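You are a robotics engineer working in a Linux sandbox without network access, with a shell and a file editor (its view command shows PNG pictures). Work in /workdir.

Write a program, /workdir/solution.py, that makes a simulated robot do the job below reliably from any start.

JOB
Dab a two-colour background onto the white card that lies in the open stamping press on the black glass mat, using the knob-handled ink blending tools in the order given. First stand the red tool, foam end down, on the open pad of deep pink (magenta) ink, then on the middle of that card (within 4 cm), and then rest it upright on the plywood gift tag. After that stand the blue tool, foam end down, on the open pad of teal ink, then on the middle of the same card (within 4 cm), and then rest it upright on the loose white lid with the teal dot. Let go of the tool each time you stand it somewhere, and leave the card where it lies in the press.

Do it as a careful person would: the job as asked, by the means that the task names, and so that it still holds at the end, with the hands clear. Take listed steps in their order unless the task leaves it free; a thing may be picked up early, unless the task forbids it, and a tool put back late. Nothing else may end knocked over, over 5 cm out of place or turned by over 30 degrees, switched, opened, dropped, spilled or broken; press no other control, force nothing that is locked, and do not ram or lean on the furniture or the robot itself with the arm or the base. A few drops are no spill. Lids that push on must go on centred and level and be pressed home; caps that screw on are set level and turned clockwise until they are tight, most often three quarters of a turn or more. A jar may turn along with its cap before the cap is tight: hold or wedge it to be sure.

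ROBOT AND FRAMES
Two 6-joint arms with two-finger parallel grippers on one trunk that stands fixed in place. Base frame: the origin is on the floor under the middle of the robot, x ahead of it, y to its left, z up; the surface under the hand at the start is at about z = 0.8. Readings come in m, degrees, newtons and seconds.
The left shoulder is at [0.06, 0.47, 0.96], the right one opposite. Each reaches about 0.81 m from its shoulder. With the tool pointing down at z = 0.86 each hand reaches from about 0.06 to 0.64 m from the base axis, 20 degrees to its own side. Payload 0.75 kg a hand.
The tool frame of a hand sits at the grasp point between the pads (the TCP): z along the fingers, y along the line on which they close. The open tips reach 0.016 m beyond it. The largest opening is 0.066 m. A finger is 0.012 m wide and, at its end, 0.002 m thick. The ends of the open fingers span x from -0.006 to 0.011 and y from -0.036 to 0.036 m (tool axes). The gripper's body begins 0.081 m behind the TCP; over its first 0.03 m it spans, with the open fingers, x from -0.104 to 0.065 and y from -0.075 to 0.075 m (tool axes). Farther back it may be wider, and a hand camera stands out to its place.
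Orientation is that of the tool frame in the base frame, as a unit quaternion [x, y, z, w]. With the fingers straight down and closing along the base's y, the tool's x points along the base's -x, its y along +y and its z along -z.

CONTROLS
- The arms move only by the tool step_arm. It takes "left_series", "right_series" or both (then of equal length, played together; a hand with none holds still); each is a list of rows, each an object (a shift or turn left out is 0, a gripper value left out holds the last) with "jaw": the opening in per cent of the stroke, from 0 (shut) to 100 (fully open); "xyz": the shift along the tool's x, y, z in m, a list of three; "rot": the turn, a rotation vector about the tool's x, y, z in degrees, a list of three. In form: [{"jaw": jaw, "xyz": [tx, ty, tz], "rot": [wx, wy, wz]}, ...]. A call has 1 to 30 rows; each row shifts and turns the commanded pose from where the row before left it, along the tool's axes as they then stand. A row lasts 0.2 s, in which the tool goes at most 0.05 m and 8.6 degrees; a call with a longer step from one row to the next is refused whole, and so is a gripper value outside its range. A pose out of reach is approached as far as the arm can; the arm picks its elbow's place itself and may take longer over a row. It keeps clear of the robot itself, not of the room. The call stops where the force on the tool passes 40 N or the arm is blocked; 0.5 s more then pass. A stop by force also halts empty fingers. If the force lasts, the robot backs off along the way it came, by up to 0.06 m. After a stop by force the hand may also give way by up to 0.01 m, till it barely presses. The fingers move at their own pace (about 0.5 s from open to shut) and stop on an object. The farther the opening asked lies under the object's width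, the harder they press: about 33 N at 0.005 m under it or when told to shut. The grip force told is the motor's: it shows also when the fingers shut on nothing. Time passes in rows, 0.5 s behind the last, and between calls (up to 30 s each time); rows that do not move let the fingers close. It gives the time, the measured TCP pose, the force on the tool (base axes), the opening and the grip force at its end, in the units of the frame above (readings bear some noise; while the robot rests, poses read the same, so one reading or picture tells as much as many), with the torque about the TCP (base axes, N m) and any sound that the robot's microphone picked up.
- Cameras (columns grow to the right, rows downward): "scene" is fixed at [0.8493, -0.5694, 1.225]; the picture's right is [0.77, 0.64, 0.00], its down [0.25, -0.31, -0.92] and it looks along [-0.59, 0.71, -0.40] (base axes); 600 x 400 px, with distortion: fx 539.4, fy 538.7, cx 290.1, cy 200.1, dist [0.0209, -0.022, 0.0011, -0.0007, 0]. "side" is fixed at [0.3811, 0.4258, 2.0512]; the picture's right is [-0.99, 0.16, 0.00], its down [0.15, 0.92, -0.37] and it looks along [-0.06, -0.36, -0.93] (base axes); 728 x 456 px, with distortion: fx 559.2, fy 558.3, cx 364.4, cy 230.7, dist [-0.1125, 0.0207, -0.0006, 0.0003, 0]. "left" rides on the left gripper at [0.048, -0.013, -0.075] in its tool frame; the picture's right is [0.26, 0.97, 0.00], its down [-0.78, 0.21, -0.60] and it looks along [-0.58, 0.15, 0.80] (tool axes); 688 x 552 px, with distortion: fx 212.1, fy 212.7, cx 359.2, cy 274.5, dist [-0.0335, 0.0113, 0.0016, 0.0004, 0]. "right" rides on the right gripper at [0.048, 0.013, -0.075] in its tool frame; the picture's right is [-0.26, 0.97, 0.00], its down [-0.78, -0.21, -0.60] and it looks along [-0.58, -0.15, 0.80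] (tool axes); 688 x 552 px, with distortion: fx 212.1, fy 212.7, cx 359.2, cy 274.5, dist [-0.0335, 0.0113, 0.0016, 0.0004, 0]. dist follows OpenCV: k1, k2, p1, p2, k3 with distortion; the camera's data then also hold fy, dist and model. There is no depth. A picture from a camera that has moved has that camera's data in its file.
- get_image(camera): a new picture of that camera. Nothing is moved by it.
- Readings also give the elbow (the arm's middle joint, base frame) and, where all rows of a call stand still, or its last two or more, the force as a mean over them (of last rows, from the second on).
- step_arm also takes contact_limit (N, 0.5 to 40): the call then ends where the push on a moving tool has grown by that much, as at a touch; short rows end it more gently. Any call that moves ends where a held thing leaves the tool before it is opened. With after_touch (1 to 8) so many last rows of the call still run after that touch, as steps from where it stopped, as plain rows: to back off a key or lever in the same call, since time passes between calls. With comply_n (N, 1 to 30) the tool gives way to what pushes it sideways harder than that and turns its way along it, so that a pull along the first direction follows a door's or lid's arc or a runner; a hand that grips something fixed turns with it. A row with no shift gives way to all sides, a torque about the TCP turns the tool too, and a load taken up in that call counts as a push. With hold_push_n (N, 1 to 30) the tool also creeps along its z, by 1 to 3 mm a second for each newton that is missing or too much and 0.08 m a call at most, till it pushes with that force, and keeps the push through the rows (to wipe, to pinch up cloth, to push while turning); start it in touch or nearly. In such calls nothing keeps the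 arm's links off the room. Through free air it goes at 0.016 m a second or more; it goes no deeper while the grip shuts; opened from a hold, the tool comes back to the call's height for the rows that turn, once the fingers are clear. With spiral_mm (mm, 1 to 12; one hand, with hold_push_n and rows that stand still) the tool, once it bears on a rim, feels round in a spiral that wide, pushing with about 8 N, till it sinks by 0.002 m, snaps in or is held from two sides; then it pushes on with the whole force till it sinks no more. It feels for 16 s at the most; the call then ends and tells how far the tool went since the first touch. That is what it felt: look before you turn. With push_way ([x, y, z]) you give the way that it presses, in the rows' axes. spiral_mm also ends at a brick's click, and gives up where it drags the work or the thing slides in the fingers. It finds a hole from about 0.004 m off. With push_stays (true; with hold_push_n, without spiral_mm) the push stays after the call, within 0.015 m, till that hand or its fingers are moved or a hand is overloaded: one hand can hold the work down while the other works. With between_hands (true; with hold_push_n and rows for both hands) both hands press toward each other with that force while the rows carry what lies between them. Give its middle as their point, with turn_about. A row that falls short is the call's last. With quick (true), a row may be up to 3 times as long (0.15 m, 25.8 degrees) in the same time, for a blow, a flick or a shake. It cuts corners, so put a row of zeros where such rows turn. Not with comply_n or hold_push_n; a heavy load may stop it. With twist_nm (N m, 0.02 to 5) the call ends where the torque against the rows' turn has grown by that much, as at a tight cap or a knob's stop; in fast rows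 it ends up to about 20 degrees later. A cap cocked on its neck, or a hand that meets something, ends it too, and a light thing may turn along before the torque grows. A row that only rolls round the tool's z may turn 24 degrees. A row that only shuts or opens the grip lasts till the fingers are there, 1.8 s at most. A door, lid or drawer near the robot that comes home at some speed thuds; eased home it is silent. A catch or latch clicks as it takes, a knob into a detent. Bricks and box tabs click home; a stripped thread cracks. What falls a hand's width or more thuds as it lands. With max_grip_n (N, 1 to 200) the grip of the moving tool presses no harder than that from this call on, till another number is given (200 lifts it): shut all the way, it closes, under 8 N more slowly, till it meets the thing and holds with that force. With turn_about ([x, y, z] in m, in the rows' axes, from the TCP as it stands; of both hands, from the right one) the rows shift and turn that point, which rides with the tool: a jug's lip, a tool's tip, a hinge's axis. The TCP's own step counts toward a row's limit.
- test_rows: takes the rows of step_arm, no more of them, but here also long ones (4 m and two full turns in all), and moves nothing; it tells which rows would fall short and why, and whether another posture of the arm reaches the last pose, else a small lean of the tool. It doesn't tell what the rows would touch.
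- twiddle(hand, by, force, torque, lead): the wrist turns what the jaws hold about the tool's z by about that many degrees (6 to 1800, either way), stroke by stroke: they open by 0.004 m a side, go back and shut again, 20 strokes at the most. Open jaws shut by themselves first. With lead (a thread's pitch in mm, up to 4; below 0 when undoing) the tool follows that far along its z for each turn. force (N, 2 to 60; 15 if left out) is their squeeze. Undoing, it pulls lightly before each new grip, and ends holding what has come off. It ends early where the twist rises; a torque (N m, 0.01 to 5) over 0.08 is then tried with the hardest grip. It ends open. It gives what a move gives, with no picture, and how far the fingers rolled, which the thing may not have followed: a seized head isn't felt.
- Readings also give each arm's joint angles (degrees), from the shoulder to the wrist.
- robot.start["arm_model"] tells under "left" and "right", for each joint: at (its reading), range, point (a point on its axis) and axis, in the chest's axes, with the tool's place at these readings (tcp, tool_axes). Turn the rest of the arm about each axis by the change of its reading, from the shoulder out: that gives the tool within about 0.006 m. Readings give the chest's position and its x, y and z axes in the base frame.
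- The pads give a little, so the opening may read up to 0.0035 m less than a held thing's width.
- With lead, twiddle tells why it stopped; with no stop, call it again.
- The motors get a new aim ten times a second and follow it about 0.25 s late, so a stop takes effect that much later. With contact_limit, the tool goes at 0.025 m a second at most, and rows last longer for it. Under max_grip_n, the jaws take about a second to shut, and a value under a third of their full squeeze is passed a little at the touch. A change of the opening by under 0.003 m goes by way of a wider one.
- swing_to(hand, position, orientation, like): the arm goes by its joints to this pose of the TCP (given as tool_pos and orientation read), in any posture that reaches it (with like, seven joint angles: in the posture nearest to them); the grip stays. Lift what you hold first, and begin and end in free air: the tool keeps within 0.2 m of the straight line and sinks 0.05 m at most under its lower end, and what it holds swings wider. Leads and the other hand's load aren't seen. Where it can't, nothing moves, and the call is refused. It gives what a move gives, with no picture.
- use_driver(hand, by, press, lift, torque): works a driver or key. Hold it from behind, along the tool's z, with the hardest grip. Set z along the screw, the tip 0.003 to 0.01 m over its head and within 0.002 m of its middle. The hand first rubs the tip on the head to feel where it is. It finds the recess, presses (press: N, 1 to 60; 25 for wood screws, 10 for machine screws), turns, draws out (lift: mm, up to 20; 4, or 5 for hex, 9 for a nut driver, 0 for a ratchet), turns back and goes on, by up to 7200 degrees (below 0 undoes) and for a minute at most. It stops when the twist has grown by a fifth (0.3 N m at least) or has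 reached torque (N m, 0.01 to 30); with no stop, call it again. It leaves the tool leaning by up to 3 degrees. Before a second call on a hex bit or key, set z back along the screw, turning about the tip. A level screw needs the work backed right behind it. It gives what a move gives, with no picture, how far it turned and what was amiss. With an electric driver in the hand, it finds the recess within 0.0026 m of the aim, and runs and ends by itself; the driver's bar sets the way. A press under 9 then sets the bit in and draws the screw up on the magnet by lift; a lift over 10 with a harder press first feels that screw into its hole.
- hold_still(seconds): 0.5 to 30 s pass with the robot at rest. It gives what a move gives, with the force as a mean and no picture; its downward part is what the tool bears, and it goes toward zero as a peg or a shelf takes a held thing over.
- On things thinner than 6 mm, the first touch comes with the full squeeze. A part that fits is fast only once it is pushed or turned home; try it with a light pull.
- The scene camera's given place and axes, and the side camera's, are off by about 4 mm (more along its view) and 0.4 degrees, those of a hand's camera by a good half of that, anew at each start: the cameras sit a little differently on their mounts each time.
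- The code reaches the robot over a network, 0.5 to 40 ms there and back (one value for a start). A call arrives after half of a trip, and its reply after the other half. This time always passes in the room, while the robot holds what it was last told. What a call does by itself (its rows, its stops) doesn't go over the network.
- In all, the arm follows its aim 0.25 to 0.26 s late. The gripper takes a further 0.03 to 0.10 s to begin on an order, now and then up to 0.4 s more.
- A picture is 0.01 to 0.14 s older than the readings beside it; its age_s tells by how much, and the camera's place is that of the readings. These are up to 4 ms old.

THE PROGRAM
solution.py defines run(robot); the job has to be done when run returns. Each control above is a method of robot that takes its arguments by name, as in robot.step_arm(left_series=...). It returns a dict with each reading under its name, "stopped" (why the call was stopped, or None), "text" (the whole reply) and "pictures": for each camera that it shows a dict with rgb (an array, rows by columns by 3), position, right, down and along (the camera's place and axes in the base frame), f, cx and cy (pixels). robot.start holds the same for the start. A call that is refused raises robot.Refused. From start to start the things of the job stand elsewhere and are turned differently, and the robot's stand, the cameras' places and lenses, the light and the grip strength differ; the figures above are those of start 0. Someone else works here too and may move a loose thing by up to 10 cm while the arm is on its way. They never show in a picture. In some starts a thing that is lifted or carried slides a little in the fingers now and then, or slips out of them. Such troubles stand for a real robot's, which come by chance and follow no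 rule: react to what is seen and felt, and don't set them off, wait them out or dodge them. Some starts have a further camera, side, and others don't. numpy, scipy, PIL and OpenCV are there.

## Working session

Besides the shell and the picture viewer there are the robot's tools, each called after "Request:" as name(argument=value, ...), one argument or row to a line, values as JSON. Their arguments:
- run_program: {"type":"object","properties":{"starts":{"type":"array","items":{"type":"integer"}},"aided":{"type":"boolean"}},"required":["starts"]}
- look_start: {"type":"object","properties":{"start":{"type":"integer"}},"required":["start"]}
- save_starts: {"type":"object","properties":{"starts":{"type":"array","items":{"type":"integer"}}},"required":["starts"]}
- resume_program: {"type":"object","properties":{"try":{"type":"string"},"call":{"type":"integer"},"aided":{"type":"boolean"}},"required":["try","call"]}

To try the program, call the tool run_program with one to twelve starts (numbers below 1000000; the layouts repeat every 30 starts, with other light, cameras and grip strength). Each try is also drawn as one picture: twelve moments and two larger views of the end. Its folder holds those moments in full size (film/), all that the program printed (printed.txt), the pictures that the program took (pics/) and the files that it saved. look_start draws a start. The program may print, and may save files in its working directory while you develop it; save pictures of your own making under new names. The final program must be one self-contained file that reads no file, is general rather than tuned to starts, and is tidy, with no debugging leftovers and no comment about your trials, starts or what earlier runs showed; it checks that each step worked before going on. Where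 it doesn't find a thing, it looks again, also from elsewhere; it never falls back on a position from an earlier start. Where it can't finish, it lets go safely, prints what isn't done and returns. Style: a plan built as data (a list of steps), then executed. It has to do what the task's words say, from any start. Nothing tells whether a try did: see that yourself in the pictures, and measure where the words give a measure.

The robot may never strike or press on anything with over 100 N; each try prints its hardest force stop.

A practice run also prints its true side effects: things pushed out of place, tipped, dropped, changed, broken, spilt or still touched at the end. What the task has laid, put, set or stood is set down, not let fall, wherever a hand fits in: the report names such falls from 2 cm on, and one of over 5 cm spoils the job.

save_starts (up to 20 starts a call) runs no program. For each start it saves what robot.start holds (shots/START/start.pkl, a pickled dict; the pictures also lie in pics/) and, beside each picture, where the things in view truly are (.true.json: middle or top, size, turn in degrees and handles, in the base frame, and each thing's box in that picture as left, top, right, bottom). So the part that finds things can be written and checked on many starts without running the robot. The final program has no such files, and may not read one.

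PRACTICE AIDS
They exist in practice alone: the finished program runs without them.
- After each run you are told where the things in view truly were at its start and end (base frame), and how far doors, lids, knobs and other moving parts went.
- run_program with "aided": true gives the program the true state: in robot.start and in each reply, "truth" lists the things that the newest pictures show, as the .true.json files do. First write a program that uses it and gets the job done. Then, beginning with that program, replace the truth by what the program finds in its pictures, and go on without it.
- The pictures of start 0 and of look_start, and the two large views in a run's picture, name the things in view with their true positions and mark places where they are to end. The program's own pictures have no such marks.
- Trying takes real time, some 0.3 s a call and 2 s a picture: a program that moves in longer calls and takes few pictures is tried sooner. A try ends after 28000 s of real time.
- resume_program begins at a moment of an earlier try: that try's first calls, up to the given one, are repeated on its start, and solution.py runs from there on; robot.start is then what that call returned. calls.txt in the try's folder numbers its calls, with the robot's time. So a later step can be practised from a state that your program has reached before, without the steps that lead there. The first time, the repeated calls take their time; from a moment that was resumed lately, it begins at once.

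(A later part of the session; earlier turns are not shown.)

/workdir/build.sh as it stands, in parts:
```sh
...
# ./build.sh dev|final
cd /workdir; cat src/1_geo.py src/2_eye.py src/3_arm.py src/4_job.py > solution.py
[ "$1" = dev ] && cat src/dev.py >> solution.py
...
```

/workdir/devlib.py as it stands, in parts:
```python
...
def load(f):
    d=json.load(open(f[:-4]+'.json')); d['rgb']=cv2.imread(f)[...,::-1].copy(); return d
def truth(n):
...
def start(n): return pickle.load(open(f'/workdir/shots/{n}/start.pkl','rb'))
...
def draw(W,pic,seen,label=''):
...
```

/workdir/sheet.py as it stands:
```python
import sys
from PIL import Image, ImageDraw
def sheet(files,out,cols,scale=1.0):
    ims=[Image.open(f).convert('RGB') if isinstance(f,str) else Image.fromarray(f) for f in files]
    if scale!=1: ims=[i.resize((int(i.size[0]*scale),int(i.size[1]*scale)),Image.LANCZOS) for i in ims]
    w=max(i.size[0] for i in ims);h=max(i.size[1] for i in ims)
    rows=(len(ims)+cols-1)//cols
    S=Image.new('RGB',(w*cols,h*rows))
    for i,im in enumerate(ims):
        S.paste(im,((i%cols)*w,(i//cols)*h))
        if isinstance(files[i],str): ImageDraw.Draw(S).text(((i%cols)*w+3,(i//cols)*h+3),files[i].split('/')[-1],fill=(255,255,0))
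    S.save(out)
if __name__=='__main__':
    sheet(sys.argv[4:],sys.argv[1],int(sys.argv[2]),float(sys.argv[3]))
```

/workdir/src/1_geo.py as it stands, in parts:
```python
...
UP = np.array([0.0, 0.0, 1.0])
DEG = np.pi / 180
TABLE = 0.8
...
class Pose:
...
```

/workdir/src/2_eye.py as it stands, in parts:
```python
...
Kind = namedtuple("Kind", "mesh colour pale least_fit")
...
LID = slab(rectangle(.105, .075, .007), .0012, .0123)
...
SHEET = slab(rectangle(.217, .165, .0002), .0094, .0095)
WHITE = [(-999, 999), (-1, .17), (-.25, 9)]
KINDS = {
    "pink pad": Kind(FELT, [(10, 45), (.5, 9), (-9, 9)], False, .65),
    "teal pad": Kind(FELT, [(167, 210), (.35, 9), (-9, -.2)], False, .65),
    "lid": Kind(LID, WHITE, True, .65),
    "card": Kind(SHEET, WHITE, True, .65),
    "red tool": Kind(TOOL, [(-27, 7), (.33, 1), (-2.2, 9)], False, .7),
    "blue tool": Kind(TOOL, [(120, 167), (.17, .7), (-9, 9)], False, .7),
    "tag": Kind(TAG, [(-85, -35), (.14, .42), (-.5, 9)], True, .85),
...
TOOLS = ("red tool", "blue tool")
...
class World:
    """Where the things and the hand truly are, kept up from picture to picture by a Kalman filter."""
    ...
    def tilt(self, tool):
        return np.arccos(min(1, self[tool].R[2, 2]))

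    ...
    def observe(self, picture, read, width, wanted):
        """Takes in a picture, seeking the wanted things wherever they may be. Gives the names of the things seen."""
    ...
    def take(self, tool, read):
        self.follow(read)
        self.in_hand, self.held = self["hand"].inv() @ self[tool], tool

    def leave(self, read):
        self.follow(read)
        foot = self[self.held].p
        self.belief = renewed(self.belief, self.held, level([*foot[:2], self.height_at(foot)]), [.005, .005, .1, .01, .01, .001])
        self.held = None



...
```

```bash
cd /workdir && cp solution.py v/good_014.py
cat > legs.py <<'E'
import sys,glob,re
for d in sorted(sum([glob.glob(f'runs/{a}*') for a in sys.argv[1:]],[]),key=lambda d:(d[5:8],int(d.split('start')[1]))):
    out=[]
    for l in open(d+'/trace.txt'):
        m=re.search(r'== (\w+)',l)
        if m and m[1] in('pick_up','set_down','survey','recover','set_upright'): out.append([m[1][0].upper() if m[1]!='survey' else 'V',0])
        elif ' look ' in l and out: out[-1][1]+=1
    F=[max(abs(float(x)) for x in re.search(r'F \[(.*?)\]',l)[1].split(',')) for l in open(d+'/trace.txt') if ' F [' in l]
    print(d,' '.join(f'{a}{b}' for a,b in out),'maxF',max(F or [0]))
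E
python legs.py 014; grep -n 'look\|==' runs/014_start12/trace.txt | sed -n '/pick_up blue/,$p' | grep 'HELD\|==' | sed 's/look.*\]  *\(.*HELD\)/\1/' | cut -c1-200 | tail -26
```

```text
runs/014_start5 V2 P4 S4 P4 S4 P4 S4 P4 S4 P4 S4 P4 S4 maxF 28.4
runs/014_start11 V2 P4 S4 P4 S4 P4 S4 P4 S4 P4 S4 P4 S4 maxF 27.6
runs/014_start12 V3 P4 S4 P4 S4 P4 S4 P4 S4 P4 S4 P4 S4 maxF 29.0
runs/014_start13 V5 P5 S5 P4 S4 P4 S4 P5 S4 P5 S4 P4 S5 maxF 27.5
runs/014_start14 V3 P4 S4 P4 S4 P4 S4 P4 S4 P4 S4 P4 S4 maxF 27.0
runs/014_start15 V6 P4 S4 P4 S4 P4 S4 P4 S4 P4 S4 P4 S4 maxF 23.9
runs/014_start18 V3 P4 S4 P4 S4 P4 S4 P4 S4 P4 S4 P4 S4 maxF 26.2
runs/014_start23 V2 P4 S4 P4 S4 P4 S4 P4 S4 P4 S4 P4 S4 maxF 27.7
83:[ 67  92.3] == pick_up blue tool 0.524
92:[ 76 104.8] pink*0.86/0.1 teal*0.98/0.5 HELD 0.95 knob [ 3.1 -1.  -1.3] axis 29 tilt [-1.5 -1. ] footz 0.8219 TRUE z 0.8235 tilt 2
93:[ 76 104.8] == set_down teal pad
94:[ 76 104.8] == hover teal pad
96:[ 78 107.9] pink*0.83/1.0 teal*0.96/0.9 card*0.86/0.5 red *0.87/0.6 tag:0.47/0.3 HELD 0.97 knob [ 3.4 -1.1 -1.8] axis 28 tilt [-1.1  0.5] footz 0.8523 TRUE z 0.8535 tilt 1
98:[ 80 110.1] pink*0.89/0.6 teal*0.97/0.8 lid*0.83/0.4 card*0.95/0.2 red *0.88/0.3 tag*0.81/0.4 HELD 0.97 knob [ 3.7 -0.8 -2.2] axis 28 tilt [0.1 0. ] footz 0.8300 TRUE z 0.8325 tilt 2
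102:[ 84 115.1] pink*0.85/0.5 teal*0.97/0.8 lid*0.88/0.3 card*1.00/0.1 red *0.94/0.3 tag*0.80/0.4 HELD 0.98 knob [ 4.1 -1.1 -2.7] axis 28 tilt [-0.3  1.1] footz 0.8161 TRUE z 0.8185 tilt 1
103:[ 84 115.1] == let_go
107:[ 87 119.9] == stand blue tool card
108:[ 87 119.9] == pick_up blue tool 0.698
117:[ 96 130.0] pink*0.94/1.0 teal*1.00/0.5 lid*0.67/0.6 card*0.88/0.5 red *0.93/0.3 HELD 0.71 knob [ 4.3 -1.5 -0.4] axis 37 tilt [-2.9  2.2] footz 0.8379 TRUE z 0.8435 tilt 1
118:[ 96 130.0] == set_down card
119:[ 96 130.0] == hover card
121:[ 98 135.0] card*0.82/0.6 HELD 0.75 knob [ 5.4 -1.4 -1.7] axis 36 tilt [-0.8 -2.9] footz 0.8555 TRUE z 0.8585 tilt 4
123:[100 137.2] card*1.00/0.3 HELD 0.73 knob [ 5.8 -1.4 -1.9] axis 35 tilt [-0.4 -0.2] footz 0.8294 TRUE z 0.8295 tilt 5
126:[103 141.0] card*1.00/0.2 HELD 0.75 knob [ 5.1 -1.2 -0.6] axis 36 tilt [0.3 0.2] footz 0.8088 TRUE z 0.8105 tilt 6
127:[103 141.0] == let_go
131:[106 146.0] == stand blue tool lid
132:[106 146.0] == pick_up blue tool 0.611
141:[115 155.1] card*0.96/0.3 HELD 0.85 knob [ 4.3 -1.5 -1.9] axis 34 tilt [-1.2  0.9] footz 0.8328 TRUE z 0.8345 tilt 1
142:[115 155.1] == set_down lid
143:[115 155.1] == hover lid
145:[117 160.7] lid*0.87/0.8 tag:0.25/0.3 HELD 0.91 knob [ 3.7 -1.4 -1.4] axis 34 tilt [2.2 4.8] footz 0.8502 TRUE z 0.8495 tilt 1
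147:[119 163.0] lid*0.81/0.7 tag:0.25/0.4 HELD 0.90 knob [ 3.9 -1.  -1.3] axis 33 tilt [-0.5 -0.7] footz 0.8221 TRUE z 0.8215 tilt 6
150:[122 166.5] lid*0.96/0.7 HELD 0.92 knob [ 3.9 -1.1 -1.8] axis 38 tilt [ 1.  -3.1] footz 0.8148 TRUE z 0.8145 tilt 8
151:[122 166.5] == let_go
```

```bash
cd /workdir && for s in 13 15; do grep ' look ' runs/014_start$s/trace.txt | head -7 | cut -c1-200; done; python - <<'E'
import cv2
from sheet import sheet
fs=['runs/014_start12/ov_117.jpg','runs/014_start12/ov_119.jpg','runs/014_start13/ov_004.jpg','runs/014_start13/ov_006.jpg','runs/014_start15/ov_006.jpg','runs/014_start15/ov_008.jpg']
sheet([cv2.imread(f)[...,::-1] for f in fs],'v/a.png',2,1)
E
```

```text
[  4   4.7] look [ 1.8 -3.4 -0.1] [-0.8 -0.3 -5.2] pink*0.93/1.0 teal*1.00/0.8 lid*0.96/0.7 red *0.88/1.0 
[  6   9.0] look [ 2.5 -4.   0.4] [-4.9 -4.   2.6] pink*0.83/0.7 lid*0.97/0.5 red *0.89/0.2 card*0.67/1.0 tag*0.85/1.0 
[  8  12.7] look [-0.1 -3.8 -2.3] [-4.3 -8.2  5. ] pink:0.00/0.1 lid*0.76/0.4 card:0.32/0.3 tag:0.62/1.0 
[ 10  16.8] look [ 5.5 -3.9 -2.6] [-7.7 -7.8 -5.3] card*0.94/0.9 
[ 12  20.3] look [ 3.5 -4.8 -0.3] [ 1.   2.4 -2.9] pink*0.89/1.0 teal*0.98/1.0 card*0.83/0.5 red *0.96/1.0 tag*1.00/0.4 blue*1.00/1.0 
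[ 14  23.8] look [ 4.2 -3.2 -2.8] [-6.7 -6.7 -0.3] pink*0.95/0.9 lid*1.00/0.3 card*0.70/0.6 red *0.86/1.0 tag*0.89/1.0 
[ 16  25.3] look [ 4.3 -3.1 -3. ] [-7.7 -7.5 -0.8] pink*0.96/1.0 card*0.90/0.6 red *0.88/1.0 tag*1.00/1.0 
[  4   4.6] look [-0.1  5.5  0.7] [ 1.1 -0.2  1.5] pink*1.00/1.0 teal*0.99/1.0 red *0.99/1.0 
[  6   9.0] look [-0.7  3.7  1.7] [-1.4  1.1 -2.8] pink*0.85/1.0 red *0.96/1.0 card*0.92/0.9 tag*0.99/1.0 
[  8  12.6] look [0.7 3.7 1.4] [ 0.4  1.4 -3.4] pink*0.98/0.7 card*0.75/0.4 tag*1.00/1.0 
[ 10  17.0] look [-1.5  3.   2.2] [-0.2 -2.8 -7.9] card*0.94/1.0 
[ 12  20.8] look [-0.3  3.5  1.7] [-4.8  0.   3.3] pink*0.99/1.0 teal*1.00/0.6 card*0.79/0.6 red *1.00/1.0 tag*0.94/0.5 blue*1.00/1.0 
[ 14  24.7] look [1.  3.6 1.6] [-0.7  1.6  3.8] pink*0.99/1.0 teal*1.00/1.0 card*0.87/0.5 red *0.89/0.2 tag*1.00/1.0 lid*0.80/1.0 
[ 16  29.0] look [-1.2  3.7  3.1] [-1.   1.2 -2.2] pink*1.00/1.0 lid*0.91/0.1 card*0.87/0.6 red *0.88/1.0 tag*0.97/0.6 
```

View /workdir/v/a.png

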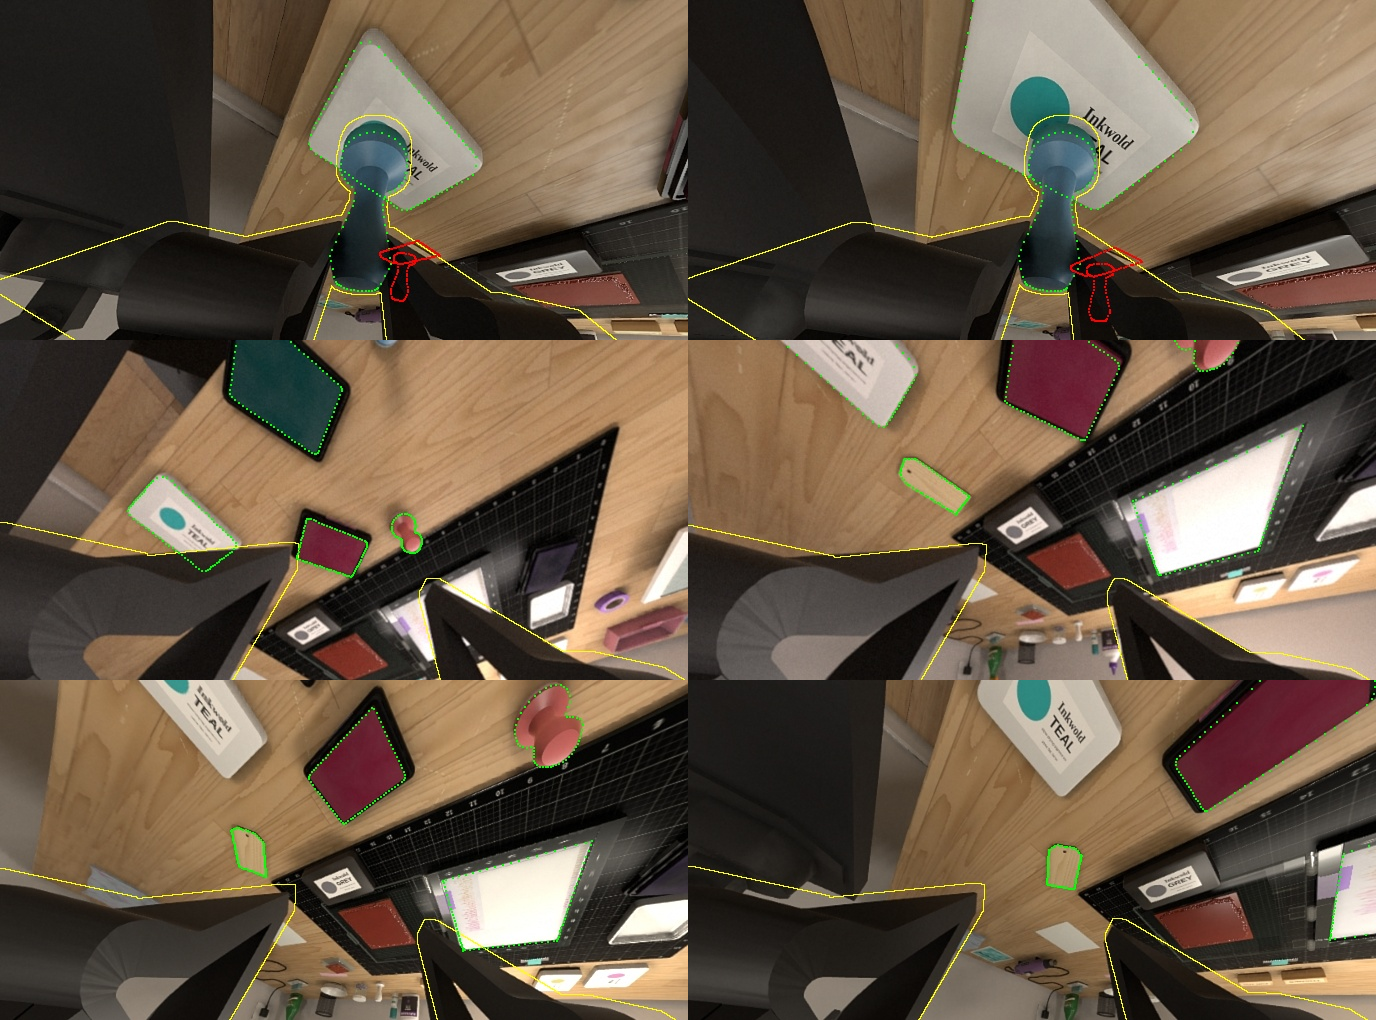

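```bash
cd /workdir && cat > cache.py <<'E'
# caches the World before every look of a run, for quick offline experiments
from devlib import *
import sys,copy,os
def events(d):
    EV=pickle.load(open(d+'/events.pkl','rb')); fs=iter(sorted(glob.glob(d+'/pics/*left.png'))[1:])
    return [e+(next(fs),) if e[0]=='observe' else e for e in EV]
def step(W,e):
    if e[0]=='take': W.take(e[1],Pose(e[2],e[3])); return
    if e[0]=='leave': W.leave(Pose(e[1],e[2]),*e[3:]); return
    if e[0]!='observe': getattr(W,e[0])(*e[1:]); return
    _,n,pic,R,p,width,wanted,tr,f=e
    return W.observe(dict(pic,rgb=cv2.imread(f)[...,::-1].copy()),Pose(R,p),width,wanted)
E
cat > t4.py <<'E'
from cache import *
import devlib
variant=sys.argv[1]
if variant=='b': KINDS['lid']=Kind(LID,[(-999,999),(-1,.23),(-.6,9)],False,.65)
if variant=='c': KINDS['lid']=Kind(LID,[(-999,999),(-1,.2),(-.6,9)],False,.65)
rows=[]
for d in sys.argv[2:]:
    E=events(d); W=World(Pose(E[0][3],E[0][4])); takes=[i for i,e in enumerate(E) if e[0]=='take']; out=[]
    for i,e in enumerate(E):
        seen=step(W,e)
        if i>takes[-1]+1 and e[0]=='observe' and W.held:
            tt=sorted([t for t in e[7] if 'blending' in t['name']],key=lambda t:np.linalg.norm(t['centre']-W[W.held].p))[0]
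            lid=truth(int(d.split('start')[1]))['lid']
            rel=(W[W.held](.0355*UP)-W['lid'].p)[:2]-(np.array(tt['centre'])-lid)[:2]
            out.append((W.matches['lid'].fits,W.tilt(W.held)/DEG-tt.get('tilt',0),*rel*1000))
    print(d[5:],' | '.join('%.2f %+.1f (%+.1f %+.1f)'%o for o in out),flush=True); rows+=out
r=np.array(rows); print(variant,'fit',r[:,0].mean().round(3),'rms',np.sqrt((r[:,1:]**2).mean(0)))
E
R="runs/014_start12 runs/014_start5 runs/014_start23 runs/014_start15 runs/013_start6 runs/013_start3 runs/014_start11"; export OMP_NUM_THREADS=1; time (python t4.py a $R > v/a.txt & python t4.py b $R > v/b.txt; wait); cat v/a.txt v/b.txt
```

```text
014_start12 0.87 +4.3 (+2.6 +11.0) | 0.83 -5.3 (+2.3 +6.8) | 0.96 -4.7 (+1.6 +5.9)
014_start5 0.78 +0.6 (+1.7 +5.1) | 0.91 -0.7 (+2.1 +3.0) | 0.90 -2.7 (+1.9 +4.5)
014_start23 0.85 -1.7 (+2.5 +8.3) | 0.90 -4.1 (+1.8 +5.7) | 0.89 -3.9 (+1.5 +6.4)
014_start15 0.84 -0.6 (+0.5 +4.5) | 0.89 +0.4 (+0.5 +3.4) | 0.82 -1.6 (+0.7 +4.9)
013_start6 0.53 -0.9 (+0.4 +20.7) | 0.45 -1.9 (+0.8 +19.3) | 0.81 -1.1 (+1.4 +3.5) | 0.71 -1.6 (-0.1 +4.6) | 0.69 -0.4 (-0.0 +4.3)
013_start3 0.83 -0.4 (+0.7 +3.9) | 0.72 -0.7 (+0.6 +3.8) | 0.68 -0.3 (+0.5 +4.0)
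014_start11 0.81 +0.5 (+1.5 +5.4) | 0.91 +0.0 (+0.7 +4.1) | 0.86 -1.1 (+0.4 +4.6)
a fit 0.801 rms [2.3 1.4 7.8]
014_start12 1.00 +0.0 (-0.0 -0.0) | 1.00 -1.5 (+0.5 +0.6) | 1.00 -2.0 (+0.2 +0.3)
014_start5 1.00 +0.2 (+1.5 +0.5) | 1.00 -0.2 (+0.3 -0.9) | 1.00 -0.4 (-0.0 -0.3)
014_start23 1.00 -4.1 (+0.4 -0.3) | 1.00 -2.2 (-0.0 +0.3) | 1.00 -1.7 (+0.2 +0.7)
014_start15 0.99 -0.4 (+0.4 +0.2) | 1.00 +0.0 (+0.2 -0.5) | 1.00 -0.4 (+0.5 +0.4)
013_start6 1.00 -0.9 (+0.7 -0.3) | 1.00 -1.5 (+0.3 -0.7) | 1.00 -1.3 (+1.1 +0.0) | 1.00 -1.5 (-0.1 +0.1) | 1.00 -0.1 (-0.3 -0.1)
013_start3 1.00 -0.7 (+0.5 -0.0) | 1.00 -0.4 (+0.5 -0.5) | 1.00 -0.1 (+0.4 -0.2)
014_start11 1.00 +0.3 (+1.1 -0.3) | 1.00 -0.1 (+0.6 +1.3) | 1.00 -1.1 (+0.3 +0.8)
b fit 0.999 rms [1.3 0.6 0.5]
real	1m27.573s
user	2m50.535s
sys	0m2.248s
```

```bash
cd /workdir && python - <<'E'
s=open('src/2_eye.py').read()
s=s.replace('"lid": Kind(LID, WHITE, True, .65)','"lid": Kind(LID, [(-999, 999), (-1, .23), (-.6, 9)], False, .75)')
s=s.replace('"card": Kind(SHEET, WHITE, True, .65)','"card": Kind(SHEET, [(-999, 999), (-1, .17), (-.25, 9)], True, .65)')
s=s.replace("WHITE = [(-999, 999), (-1, .17), (-.25, 9)]\n","")
open('src/2_eye.py','w').write(s)
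E
cat > t5.py <<'E'
# replays whole runs with a variant (python code in argv[1]) and reports errors of the held tool against each place
from cache import *
import collections
exec(sys.argv[1]); rows=collections.defaultdict(list); fits=collections.defaultdict(list)
for d in sys.argv[2:]:
    E=events(d); W=World(Pose(E[0][3],E[0][4])); T=truth(int(d.split('start')[1]))
    for i,e in enumerate(E):
        seen=step(W,e)
        if e[0]!='observe': continue
        for n,m in W.matches.items():
            if m.shown>.5: fits[n].append(m.fits)
        if W.held: fits['held '+W.held].append(W.grip_match)
        if W.held and e[6][0] not in TOOLS:
            place=e[6][0]; tt=sorted([t for t in e[7] if 'blending' in t['name']],key=lambda t:np.linalg.norm(t['centre']-W[W.held].p))[0]
            rel=(W[W.held](.0355*UP)-W[place].p)-(np.array(tt['centre'])-[*T[place][:2],TABLE])
            rows[place+(' '+W.held if place=='card' else '')].append((W.tilt(W.held)/DEG-tt.get('tilt',0),*rel*1000))
print(sys.argv[1][:150])
for k,r in rows.items(): r=np.array(r); print(f'  {k:15s} mean',r.mean(0),'rms',np.sqrt((r**2).mean(0)),'max',abs(r).max(0))
print('  ',' '.join(f'{k}: {np.mean(v):.2f}/{np.percentile(v,5):.2f}' for k,v in fits.items()))
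E
R="runs/014_start12 runs/014_start5 runs/014_start23 runs/014_start13 runs/013_start6 runs/013_start3 runs/014_start11 runs/014_start14"; export OMP_NUM_THREADS=1
python t5.py "pass" $R > v/a.txt & python t5.py "KINDS['card']=Kind(SHEET,[(-999,999),(-1,.3),(-.25,9)],True,.65); KINDS['blue tool']=Kind(TOOL,[(115,167),(.15,.85),(-9,9)],False,.7)" $R > v/b.txt; wait; cat v/a.txt v/b.txt
```

```text
pass
  pink pad        mean [ 0.4 -0.6  0.7 -0.5] rms [2.  0.9 1.2 1.9] max [7.6 2.1 3.5 6.3]
  card red tool   mean [-0.5 -0.7 -3.4 -2.1] rms [1.1 2.3 3.6 2.4] max [3.  8.3 6.3 4.1]
  tag             mean [-0.8  0.1 -0.6 -1.9] rms [1.4 0.9 0.9 2.1] max [3.5 2.7 2.4 3.8]
  teal pad        mean [-0.7 -0.6  0.7 -1.5] rms [1.4 0.9 0.9 1.7] max [4.6 2.7 1.6 3. ]
  card blue tool  mean [-1.2 -5.6 -6.9 -1.1] rms [2.6 8.  7.6 2.4] max [ 4.5 13.9 13.3  4.7]
  lid             mean [-0.6  0.4 -0.1 -1.2] rms [1.3 0.6 0.7 1.4] max [4.1 1.5 2.1 2.8]
   pink pad: 0.91/0.78 teal pad: 0.93/0.82 red tool: 0.87/0.69 blue tool: 0.94/0.86 card: 0.86/0.65 tag: 0.86/0.42 lid: 0.96/0.78 held red tool: 0.84/0.70 held blue tool: 0.90/0.75
KINDS['card']=Kind(SHEET,[(-999,999),(-1,.3),(-.25,9)],True,.65); KINDS['blue tool']=Kind(TOOL,[(115,167),(.15,.85),(-9,9)],False,.7)
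  pink pad        mean [ 0.2 -0.6  0.7 -0.5] rms [1.8 0.9 1.2 1.5] max [6.4 2.2 3.5 3.5]
  card red tool   mean [-0.5 -0.7 -3.5 -2.1] rms [1.1 2.3 3.7 2.4] max [3.  8.3 6.3 4.1]
  tag             mean [-0.8  0.1 -0.6 -1.9] rms [1.4 0.9 0.9 2.1] max [3.6 2.8 2.4 3.9]
  teal pad        mean [-0.6 -0.6  0.7 -1.5] rms [1.1 0.9 0.9 1.7] max [2.5 2.1 1.6 3.1]
  card blue tool  mean [-1.2 -5.6 -6.9 -1.1] rms [2.5 7.5 7.4 2.3] max [ 4.5 12.1 13.4  4.7]
  lid             mean [-0.6  0.2  0.  -1.2] rms [1.2 0.7 0.7 1.4] max [3.2 2.2 2.2 2.5]
   pink pad: 0.91/0.76 teal pad: 0.93/0.84 red tool: 0.87/0.69 blue tool: 0.95/0.89 card: 0.88/0.69 tag: 0.85/0.41 lid: 0.96/0.79 held red tool: 0.84/0.70 held blue tool: 0.93/0.80
```

```bash
cd /workdir && sed -i 's/(-1, .17), (-.25, 9)\], True/(-1, .3), (-.25, 9)], True/; s/\[(120, 167), (.17, .7), (-9, 9)\]/[(115, 167), (.15, .85), (-9, 9)]/' src/2_eye.py && grep -n 'Kind(' src/2_eye.py && cat > troubles.py <<'E'
import sys,glob,pickle,re,numpy as np
for d in sorted(sum([glob.glob(f'runs/{a}*') for a in sys.argv[1:]],[]),key=lambda d:(d[5:8],int(d.split('start')[1]))):
    EV=pickle.load(open(d+'/events.pkl','rb')); last={}; out=[]
    for e in EV:
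        if e[0]=='observe' and e[7]:
            for t in e[7]:
                if 'blending' in t['name'] or t['name'] in('masking tape strip','bar magnet'): continue
                c=np.array(t['centre'])
                if t['name'] in last and .008<np.linalg.norm(c-last[t['name']])<.15: out.append(f"{e[1]}:{t['name']} moved {np.linalg.norm(c-last[t['name']]):.3f}")
                last[t['name']]=c
    prev=None
    for l in open(d+'/trace.txt'):
        if '== let_go' in l or '== recover' in l: prev=None
        m=re.search(r'knob \[(.*?)\] axis (-?\d+)',l)
        if m:
            k=np.r_[np.array(m[1].split(),float),float(m[2])]
            if prev is not None and (np.linalg.norm((k-prev)[:3])>3 or abs(k-prev)[3]>5): out.append(f"{l[1:4]}:slide {(k-prev).round(1)}")
            prev=k
    print(d[5:],out)
E
python troubles.py 013 014; sed -n '/== pick_up red/,/jaws/p' runs/014_start13/trace.txt | head -12 | cut -c1-180
```

```text
11:    "pink pad": Kind(FELT, [(10, 45), (.5, 9), (-9, 9)], False, .65),
12:    "teal pad": Kind(FELT, [(167, 210), (.35, 9), (-9, -.2)], False, .65),
13:    "lid": Kind(LID, [(-999, 999), (-1, .23), (-.6, 9)], False, .75),
14:    "card": Kind(SHEET, [(-999, 999), (-1, .3), (-.25, 9)], True, .65),
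15:    "red tool": Kind(TOOL, [(-27, 7), (.33, 1), (-2.2, 9)], False, .7),
16:    "blue tool": Kind(TOOL, [(115, 167), (.15, .85), (-9, 9)], False, .7),
17:    "tag": Kind(TAG, [(-85, -35), (.14, .42), (-.5, 9)], True, .85),
013_start3 [' 67:slide [-2.3  1.5 -3.   3. ]', ' 87:slide [-3.9  2.  -4.1  6. ]']
013_start4 [' 17:slide [-4.4  0.5 -5.1  8. ]', ' 19:slide [ 3.7  0.1  3.5 -6. ]']
013_start5 []
013_start6 []
013_start7 []
013_start8 ['124:slide [-1.9  1.8 -1.7  5. ]']
013_start9 []
013_start10 []
014_start5 []
014_start11 []
014_start12 [' 21:slide [-2.5  0.5 -3.1  4. ]', ' 24:slide [2.3 0.3 2.5 0. ]']
014_start13 [' 25:slide [-4.4 -1.  -3.3  7. ]', ' 27:slide [ 4.2  0.8  2.6 -7. ]']
014_start14 []
014_start15 []
014_start18 []
014_start23 [' 57:slide [ 0.7  0.6 -3.9  0. ]']
[ 12  20.3] == pick_up red tool 0.524
[ 13  23.8] go [0.413, 0.222, 0.923] [ 27.6 -11.4] err [-0.3 -0.1  0.7] [-0.2  0. ] e 105 F [1.2, -2.8, 6.6] w 0.066
[ 14  23.8] look [ 4.2 -3.2 -2.8] [-6.7 -6.7 -0.3] pink*0.95/0.9 lid*1.00/0.3 card*0.70/0.6 red *0.86/1.0 tag*0.89/1.0 
[ 15  25.3] go [0.422, 0.234, 0.92] [ 29.3 -10.6] err [ 0.3 -0.7 -1.2] [-0.1  0.2] e 107 F [2.7, -2.1, 6.6] w 0.066
[ 16  25.3] look [ 4.3 -3.1 -3. ] [-7.7 -7.5 -0.8] pink*0.96/1.0 card*0.90/0.6 red *0.88/1.0 tag*1.00/1.0 
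[ 17  27.4] go [0.443, 0.224, 0.882] [ 29.4 -10.7] err [ 0.6  1.  -2.1] [-0.1  0.1] e 105 F [-11.3, 6.2, 2.5] w 0.066
[ 18  27.4] look [ 4.2 -2.9 -3.3] [-9.  -8.8 -1. ] pink*0.99/0.9 card*0.64/0.6 red *0.91/1.0 tag*1.00/0.3 
[ 19  29.0] go [0.456, 0.22, 0.86] [ 29.5 -10.3] err [ 0.3 -0.9  0.1] [-0.3 -0.1] e 103 F [-11.7, 5.0, 2.1] w 0.066
[ 20  29.0] look [ 4.5 -2.8 -3.4] [-9.  -9.7 -0.9] pink*0.98/0.7 card*0.70/0.6 red *0.79/1.0 
[ 21  30.9] jaws (50, 42, 35, 0) 0.0201 27.6
[ 35  47.5] == pick_up red tool 0.524
[ 36  49.1] go [0.398, 0.137, 0.939] [ 30.  -11.5] err [-0.5 -0.1  0.6] [-0.1  0.1] e 96 F [10.1, -9.5, -2.1] w 0.066
```

```bash
cd /workdir
python - <<'E'
from devlib import *
m=start(0)['arm_model']['left']; print(m['range'],m['at'])
E
R="runs/014_start12 runs/013_start4 runs/014_start23 runs/014_start13 runs/013_start8 runs/013_start3 runs/012_start1 runs/014_start14"; export OMP_NUM_THREADS=1
python t5.py "pass" $R > v/a.txt & python t5.py "
_c=World.check_grip
def cg(s):
    s.view.hide(s.in_hand(lathe([(.0084,.0705),(.0084,.071)])),4); return _c(s)
World.check_grip=cg" $R > v/b.txt; wait; cat v/a.txt; tail -7 v/b.txt
```

```text
[[-175.0, 175.0], [-104.0, 70.0], [0.0, 0.0], [2.0, 178.0], [-175.0, 175.0], [-105.0, 126.0], [-175.0, 175.0]] [32.62, 8.46, 0.0, 86.3, -0.01, 85.97, 32.53]Traceback (most recent call last):
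  File "/workdir/t5.py", line 15, in <module>
    rel=(W[W.held](.0355*UP)-W[place].p)-(np.array(tt['centre'])-[*T[place][:2],TABLE])
                             ~^^^^^^^
  File "<string>", line 330, in __getitem__
KeyError: 'lid'
Traceback (most recent call last):
  File "/workdir/t5.py", line 15, in <module>
    rel=(W[W.held](.0355*UP)-W[place].p)-(np.array(tt['centre'])-[*T[place][:2],TABLE])
                             ~^^^^^^^
  File "<string>", line 330, in __getitem__
KeyError: 'lid'
```

```bash
cd /workdir && cat > t6.py <<'E'
from cache import *
name=sys.argv[1]; ims=[]
for d in sorted(sum([glob.glob(f'runs/{a}*') for a in sys.argv[2:]],[])):
    E=events(d); W=World(Pose(E[0][3],E[0][4])); out=[]
    for e in E:
        if e[0]!='observe' or name not in e[6]: break
        seen=step(W,e); out.append('%.2f/%.1f'%W.matches[name] if name in seen else '-')
    if name not in W: ims.append(draw(W,dict(rgb=cv2.imread(e[-1] if name in e[6] else E[len(out)-1][-1])[...,::-1]),seen,d)); ims.append(np.dstack([(W.view.layers[name][:340,:,0]*255).astype(np.uint8)]*3))
    print(d[9:],out,end='; ')
if ims: sheet(ims[:6],'v/a.png',2,.8)
E
OMP_NUM_THREADS=1 python t6.py lid 012 013 014
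```

```text
start0 ['-', '-', '1.00/0.9']; start1 ['-', '1.00/0.8']; start2 ['-', '-', '1.00/0.8']; start10 ['1.00/0.7']; start3 ['-', '-', '1.00/0.8']; start4 ['-']; start5 ['0.97/0.8']; start6 ['-', '-', '1.00/0.8']; start7 ['-', '1.00/1.0', '1.00/1.0']; start8 ['-', '-', '1.00/0.9', '-', '-', '1.00/1.0']; start9 ['-', '-', '1.00/0.8']; start11 ['1.00/0.8']; start12 ['-', '-', '1.00/0.7']; start13 ['1.00/0.7']; start14 ['-', '1.00/0.8', '1.00/0.8']; start15 ['-', '-', '-', '-', '-', '0.98/1.0']; start18 ['-', '0.99/1.0', '1.00/1.0']; start23 ['-', '1.00/0.7']; start5 ['0.98/0.8']; 
```

View /workdir/v/a.png

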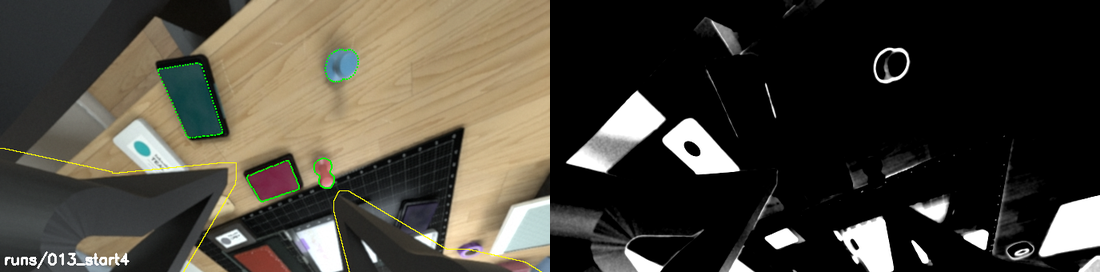

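```bash
cd /workdir && R="runs/014_start12 runs/014_start15 runs/014_start23 runs/014_start13 runs/013_start8 runs/013_start3 runs/012_start1 runs/014_start14"; export OMP_NUM_THREADS=1
python t5.py "pass" $R > v/a.txt & python t5.py "
_c=World.check_grip
def cg(s):
    s.view.hide(s.in_hand(lathe([(.0084,.0705),(.0084,.071)])),4); return _c(s)
World.check_grip=cg" $R > v/b.txt; wait; cat v/a.txt; tail -7 v/b.txt
```

```text
pass
  pink pad        mean [-0.2 -0.5  0.6 -0.6] rms [1.9 1.2 1.2 1.6] max [6.4 3.9 3.5 3.5]
  card red tool   mean [-0.8 -0.8 -3.4 -2. ] rms [1.1 2.5 3.7 2.4] max [3.  8.3 6.3 4.1]
  tag             mean [-0.6  0.2 -0.6 -1.9] rms [1.3 0.9 0.9 2. ] max [3.6 2.8 2.4 3.2]
  teal pad        mean [-0.6 -0.6  0.4 -1.6] rms [1.2 0.8 0.8 1.9] max [2.5 2.1 1.5 3.1]
  card blue tool  mean [-1.3 -4.5 -6.  -1.3] rms [2.3 6.8 6.5 2.5] max [ 4.5 12.1 13.4  4.7]
  lid             mean [-0.7  0.  -0.2 -1.3] rms [1.3 0.6 0.8 1.4] max [3.2 1.4 2.2 2.2]
   pink pad: 0.92/0.81 teal pad: 0.93/0.77 red tool: 0.84/0.63 blue tool: 0.96/0.89 card: 0.87/0.68 tag: 0.84/0.40 lid: 0.95/0.74 held red tool: 0.84/0.70 held blue tool: 0.92/0.76
  pink pad        mean [-0.3 -0.4  0.7 -0.9] rms [1.2 1.2 1.2 1.2] max [2.7 4.  3.7 2.3]
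  card red tool   mean [-0.1 -1.3 -3.3 -1.2] rms [0.6 2.8 3.6 1.9] max [1.  9.3 5.8 3.7]
  tag             mean [-0.3 -0.  -0.3 -1.2] rms [0.9 0.8 0.8 1.3] max [2.3 2.6 2.6 2.2]
  teal pad        mean [-0.3 -0.7  0.5 -0.8] rms [0.7 0.9 0.9 1.3] max [1.5 2.  1.7 2.4]
  card blue tool  mean [-0.7 -5.4 -5.9 -0.2] rms [1.9 7.2 6.5 1.7] max [ 4.5 13.  13.6  3.2]
  lid             mean [-0.2 -0.2  0.2 -0.2] rms [0.5 0.6 0.7 0.5] max [0.9 1.8 1.5 1.2]
   pink pad: 0.92/0.81 teal pad: 0.93/0.78 red tool: 0.85/0.62 blue tool: 0.96/0.88 card: 0.87/0.68 tag: 0.84/0.40 lid: 0.95/0.74 held red tool: 0.95/0.90 held blue tool: 0.97/0.92
```

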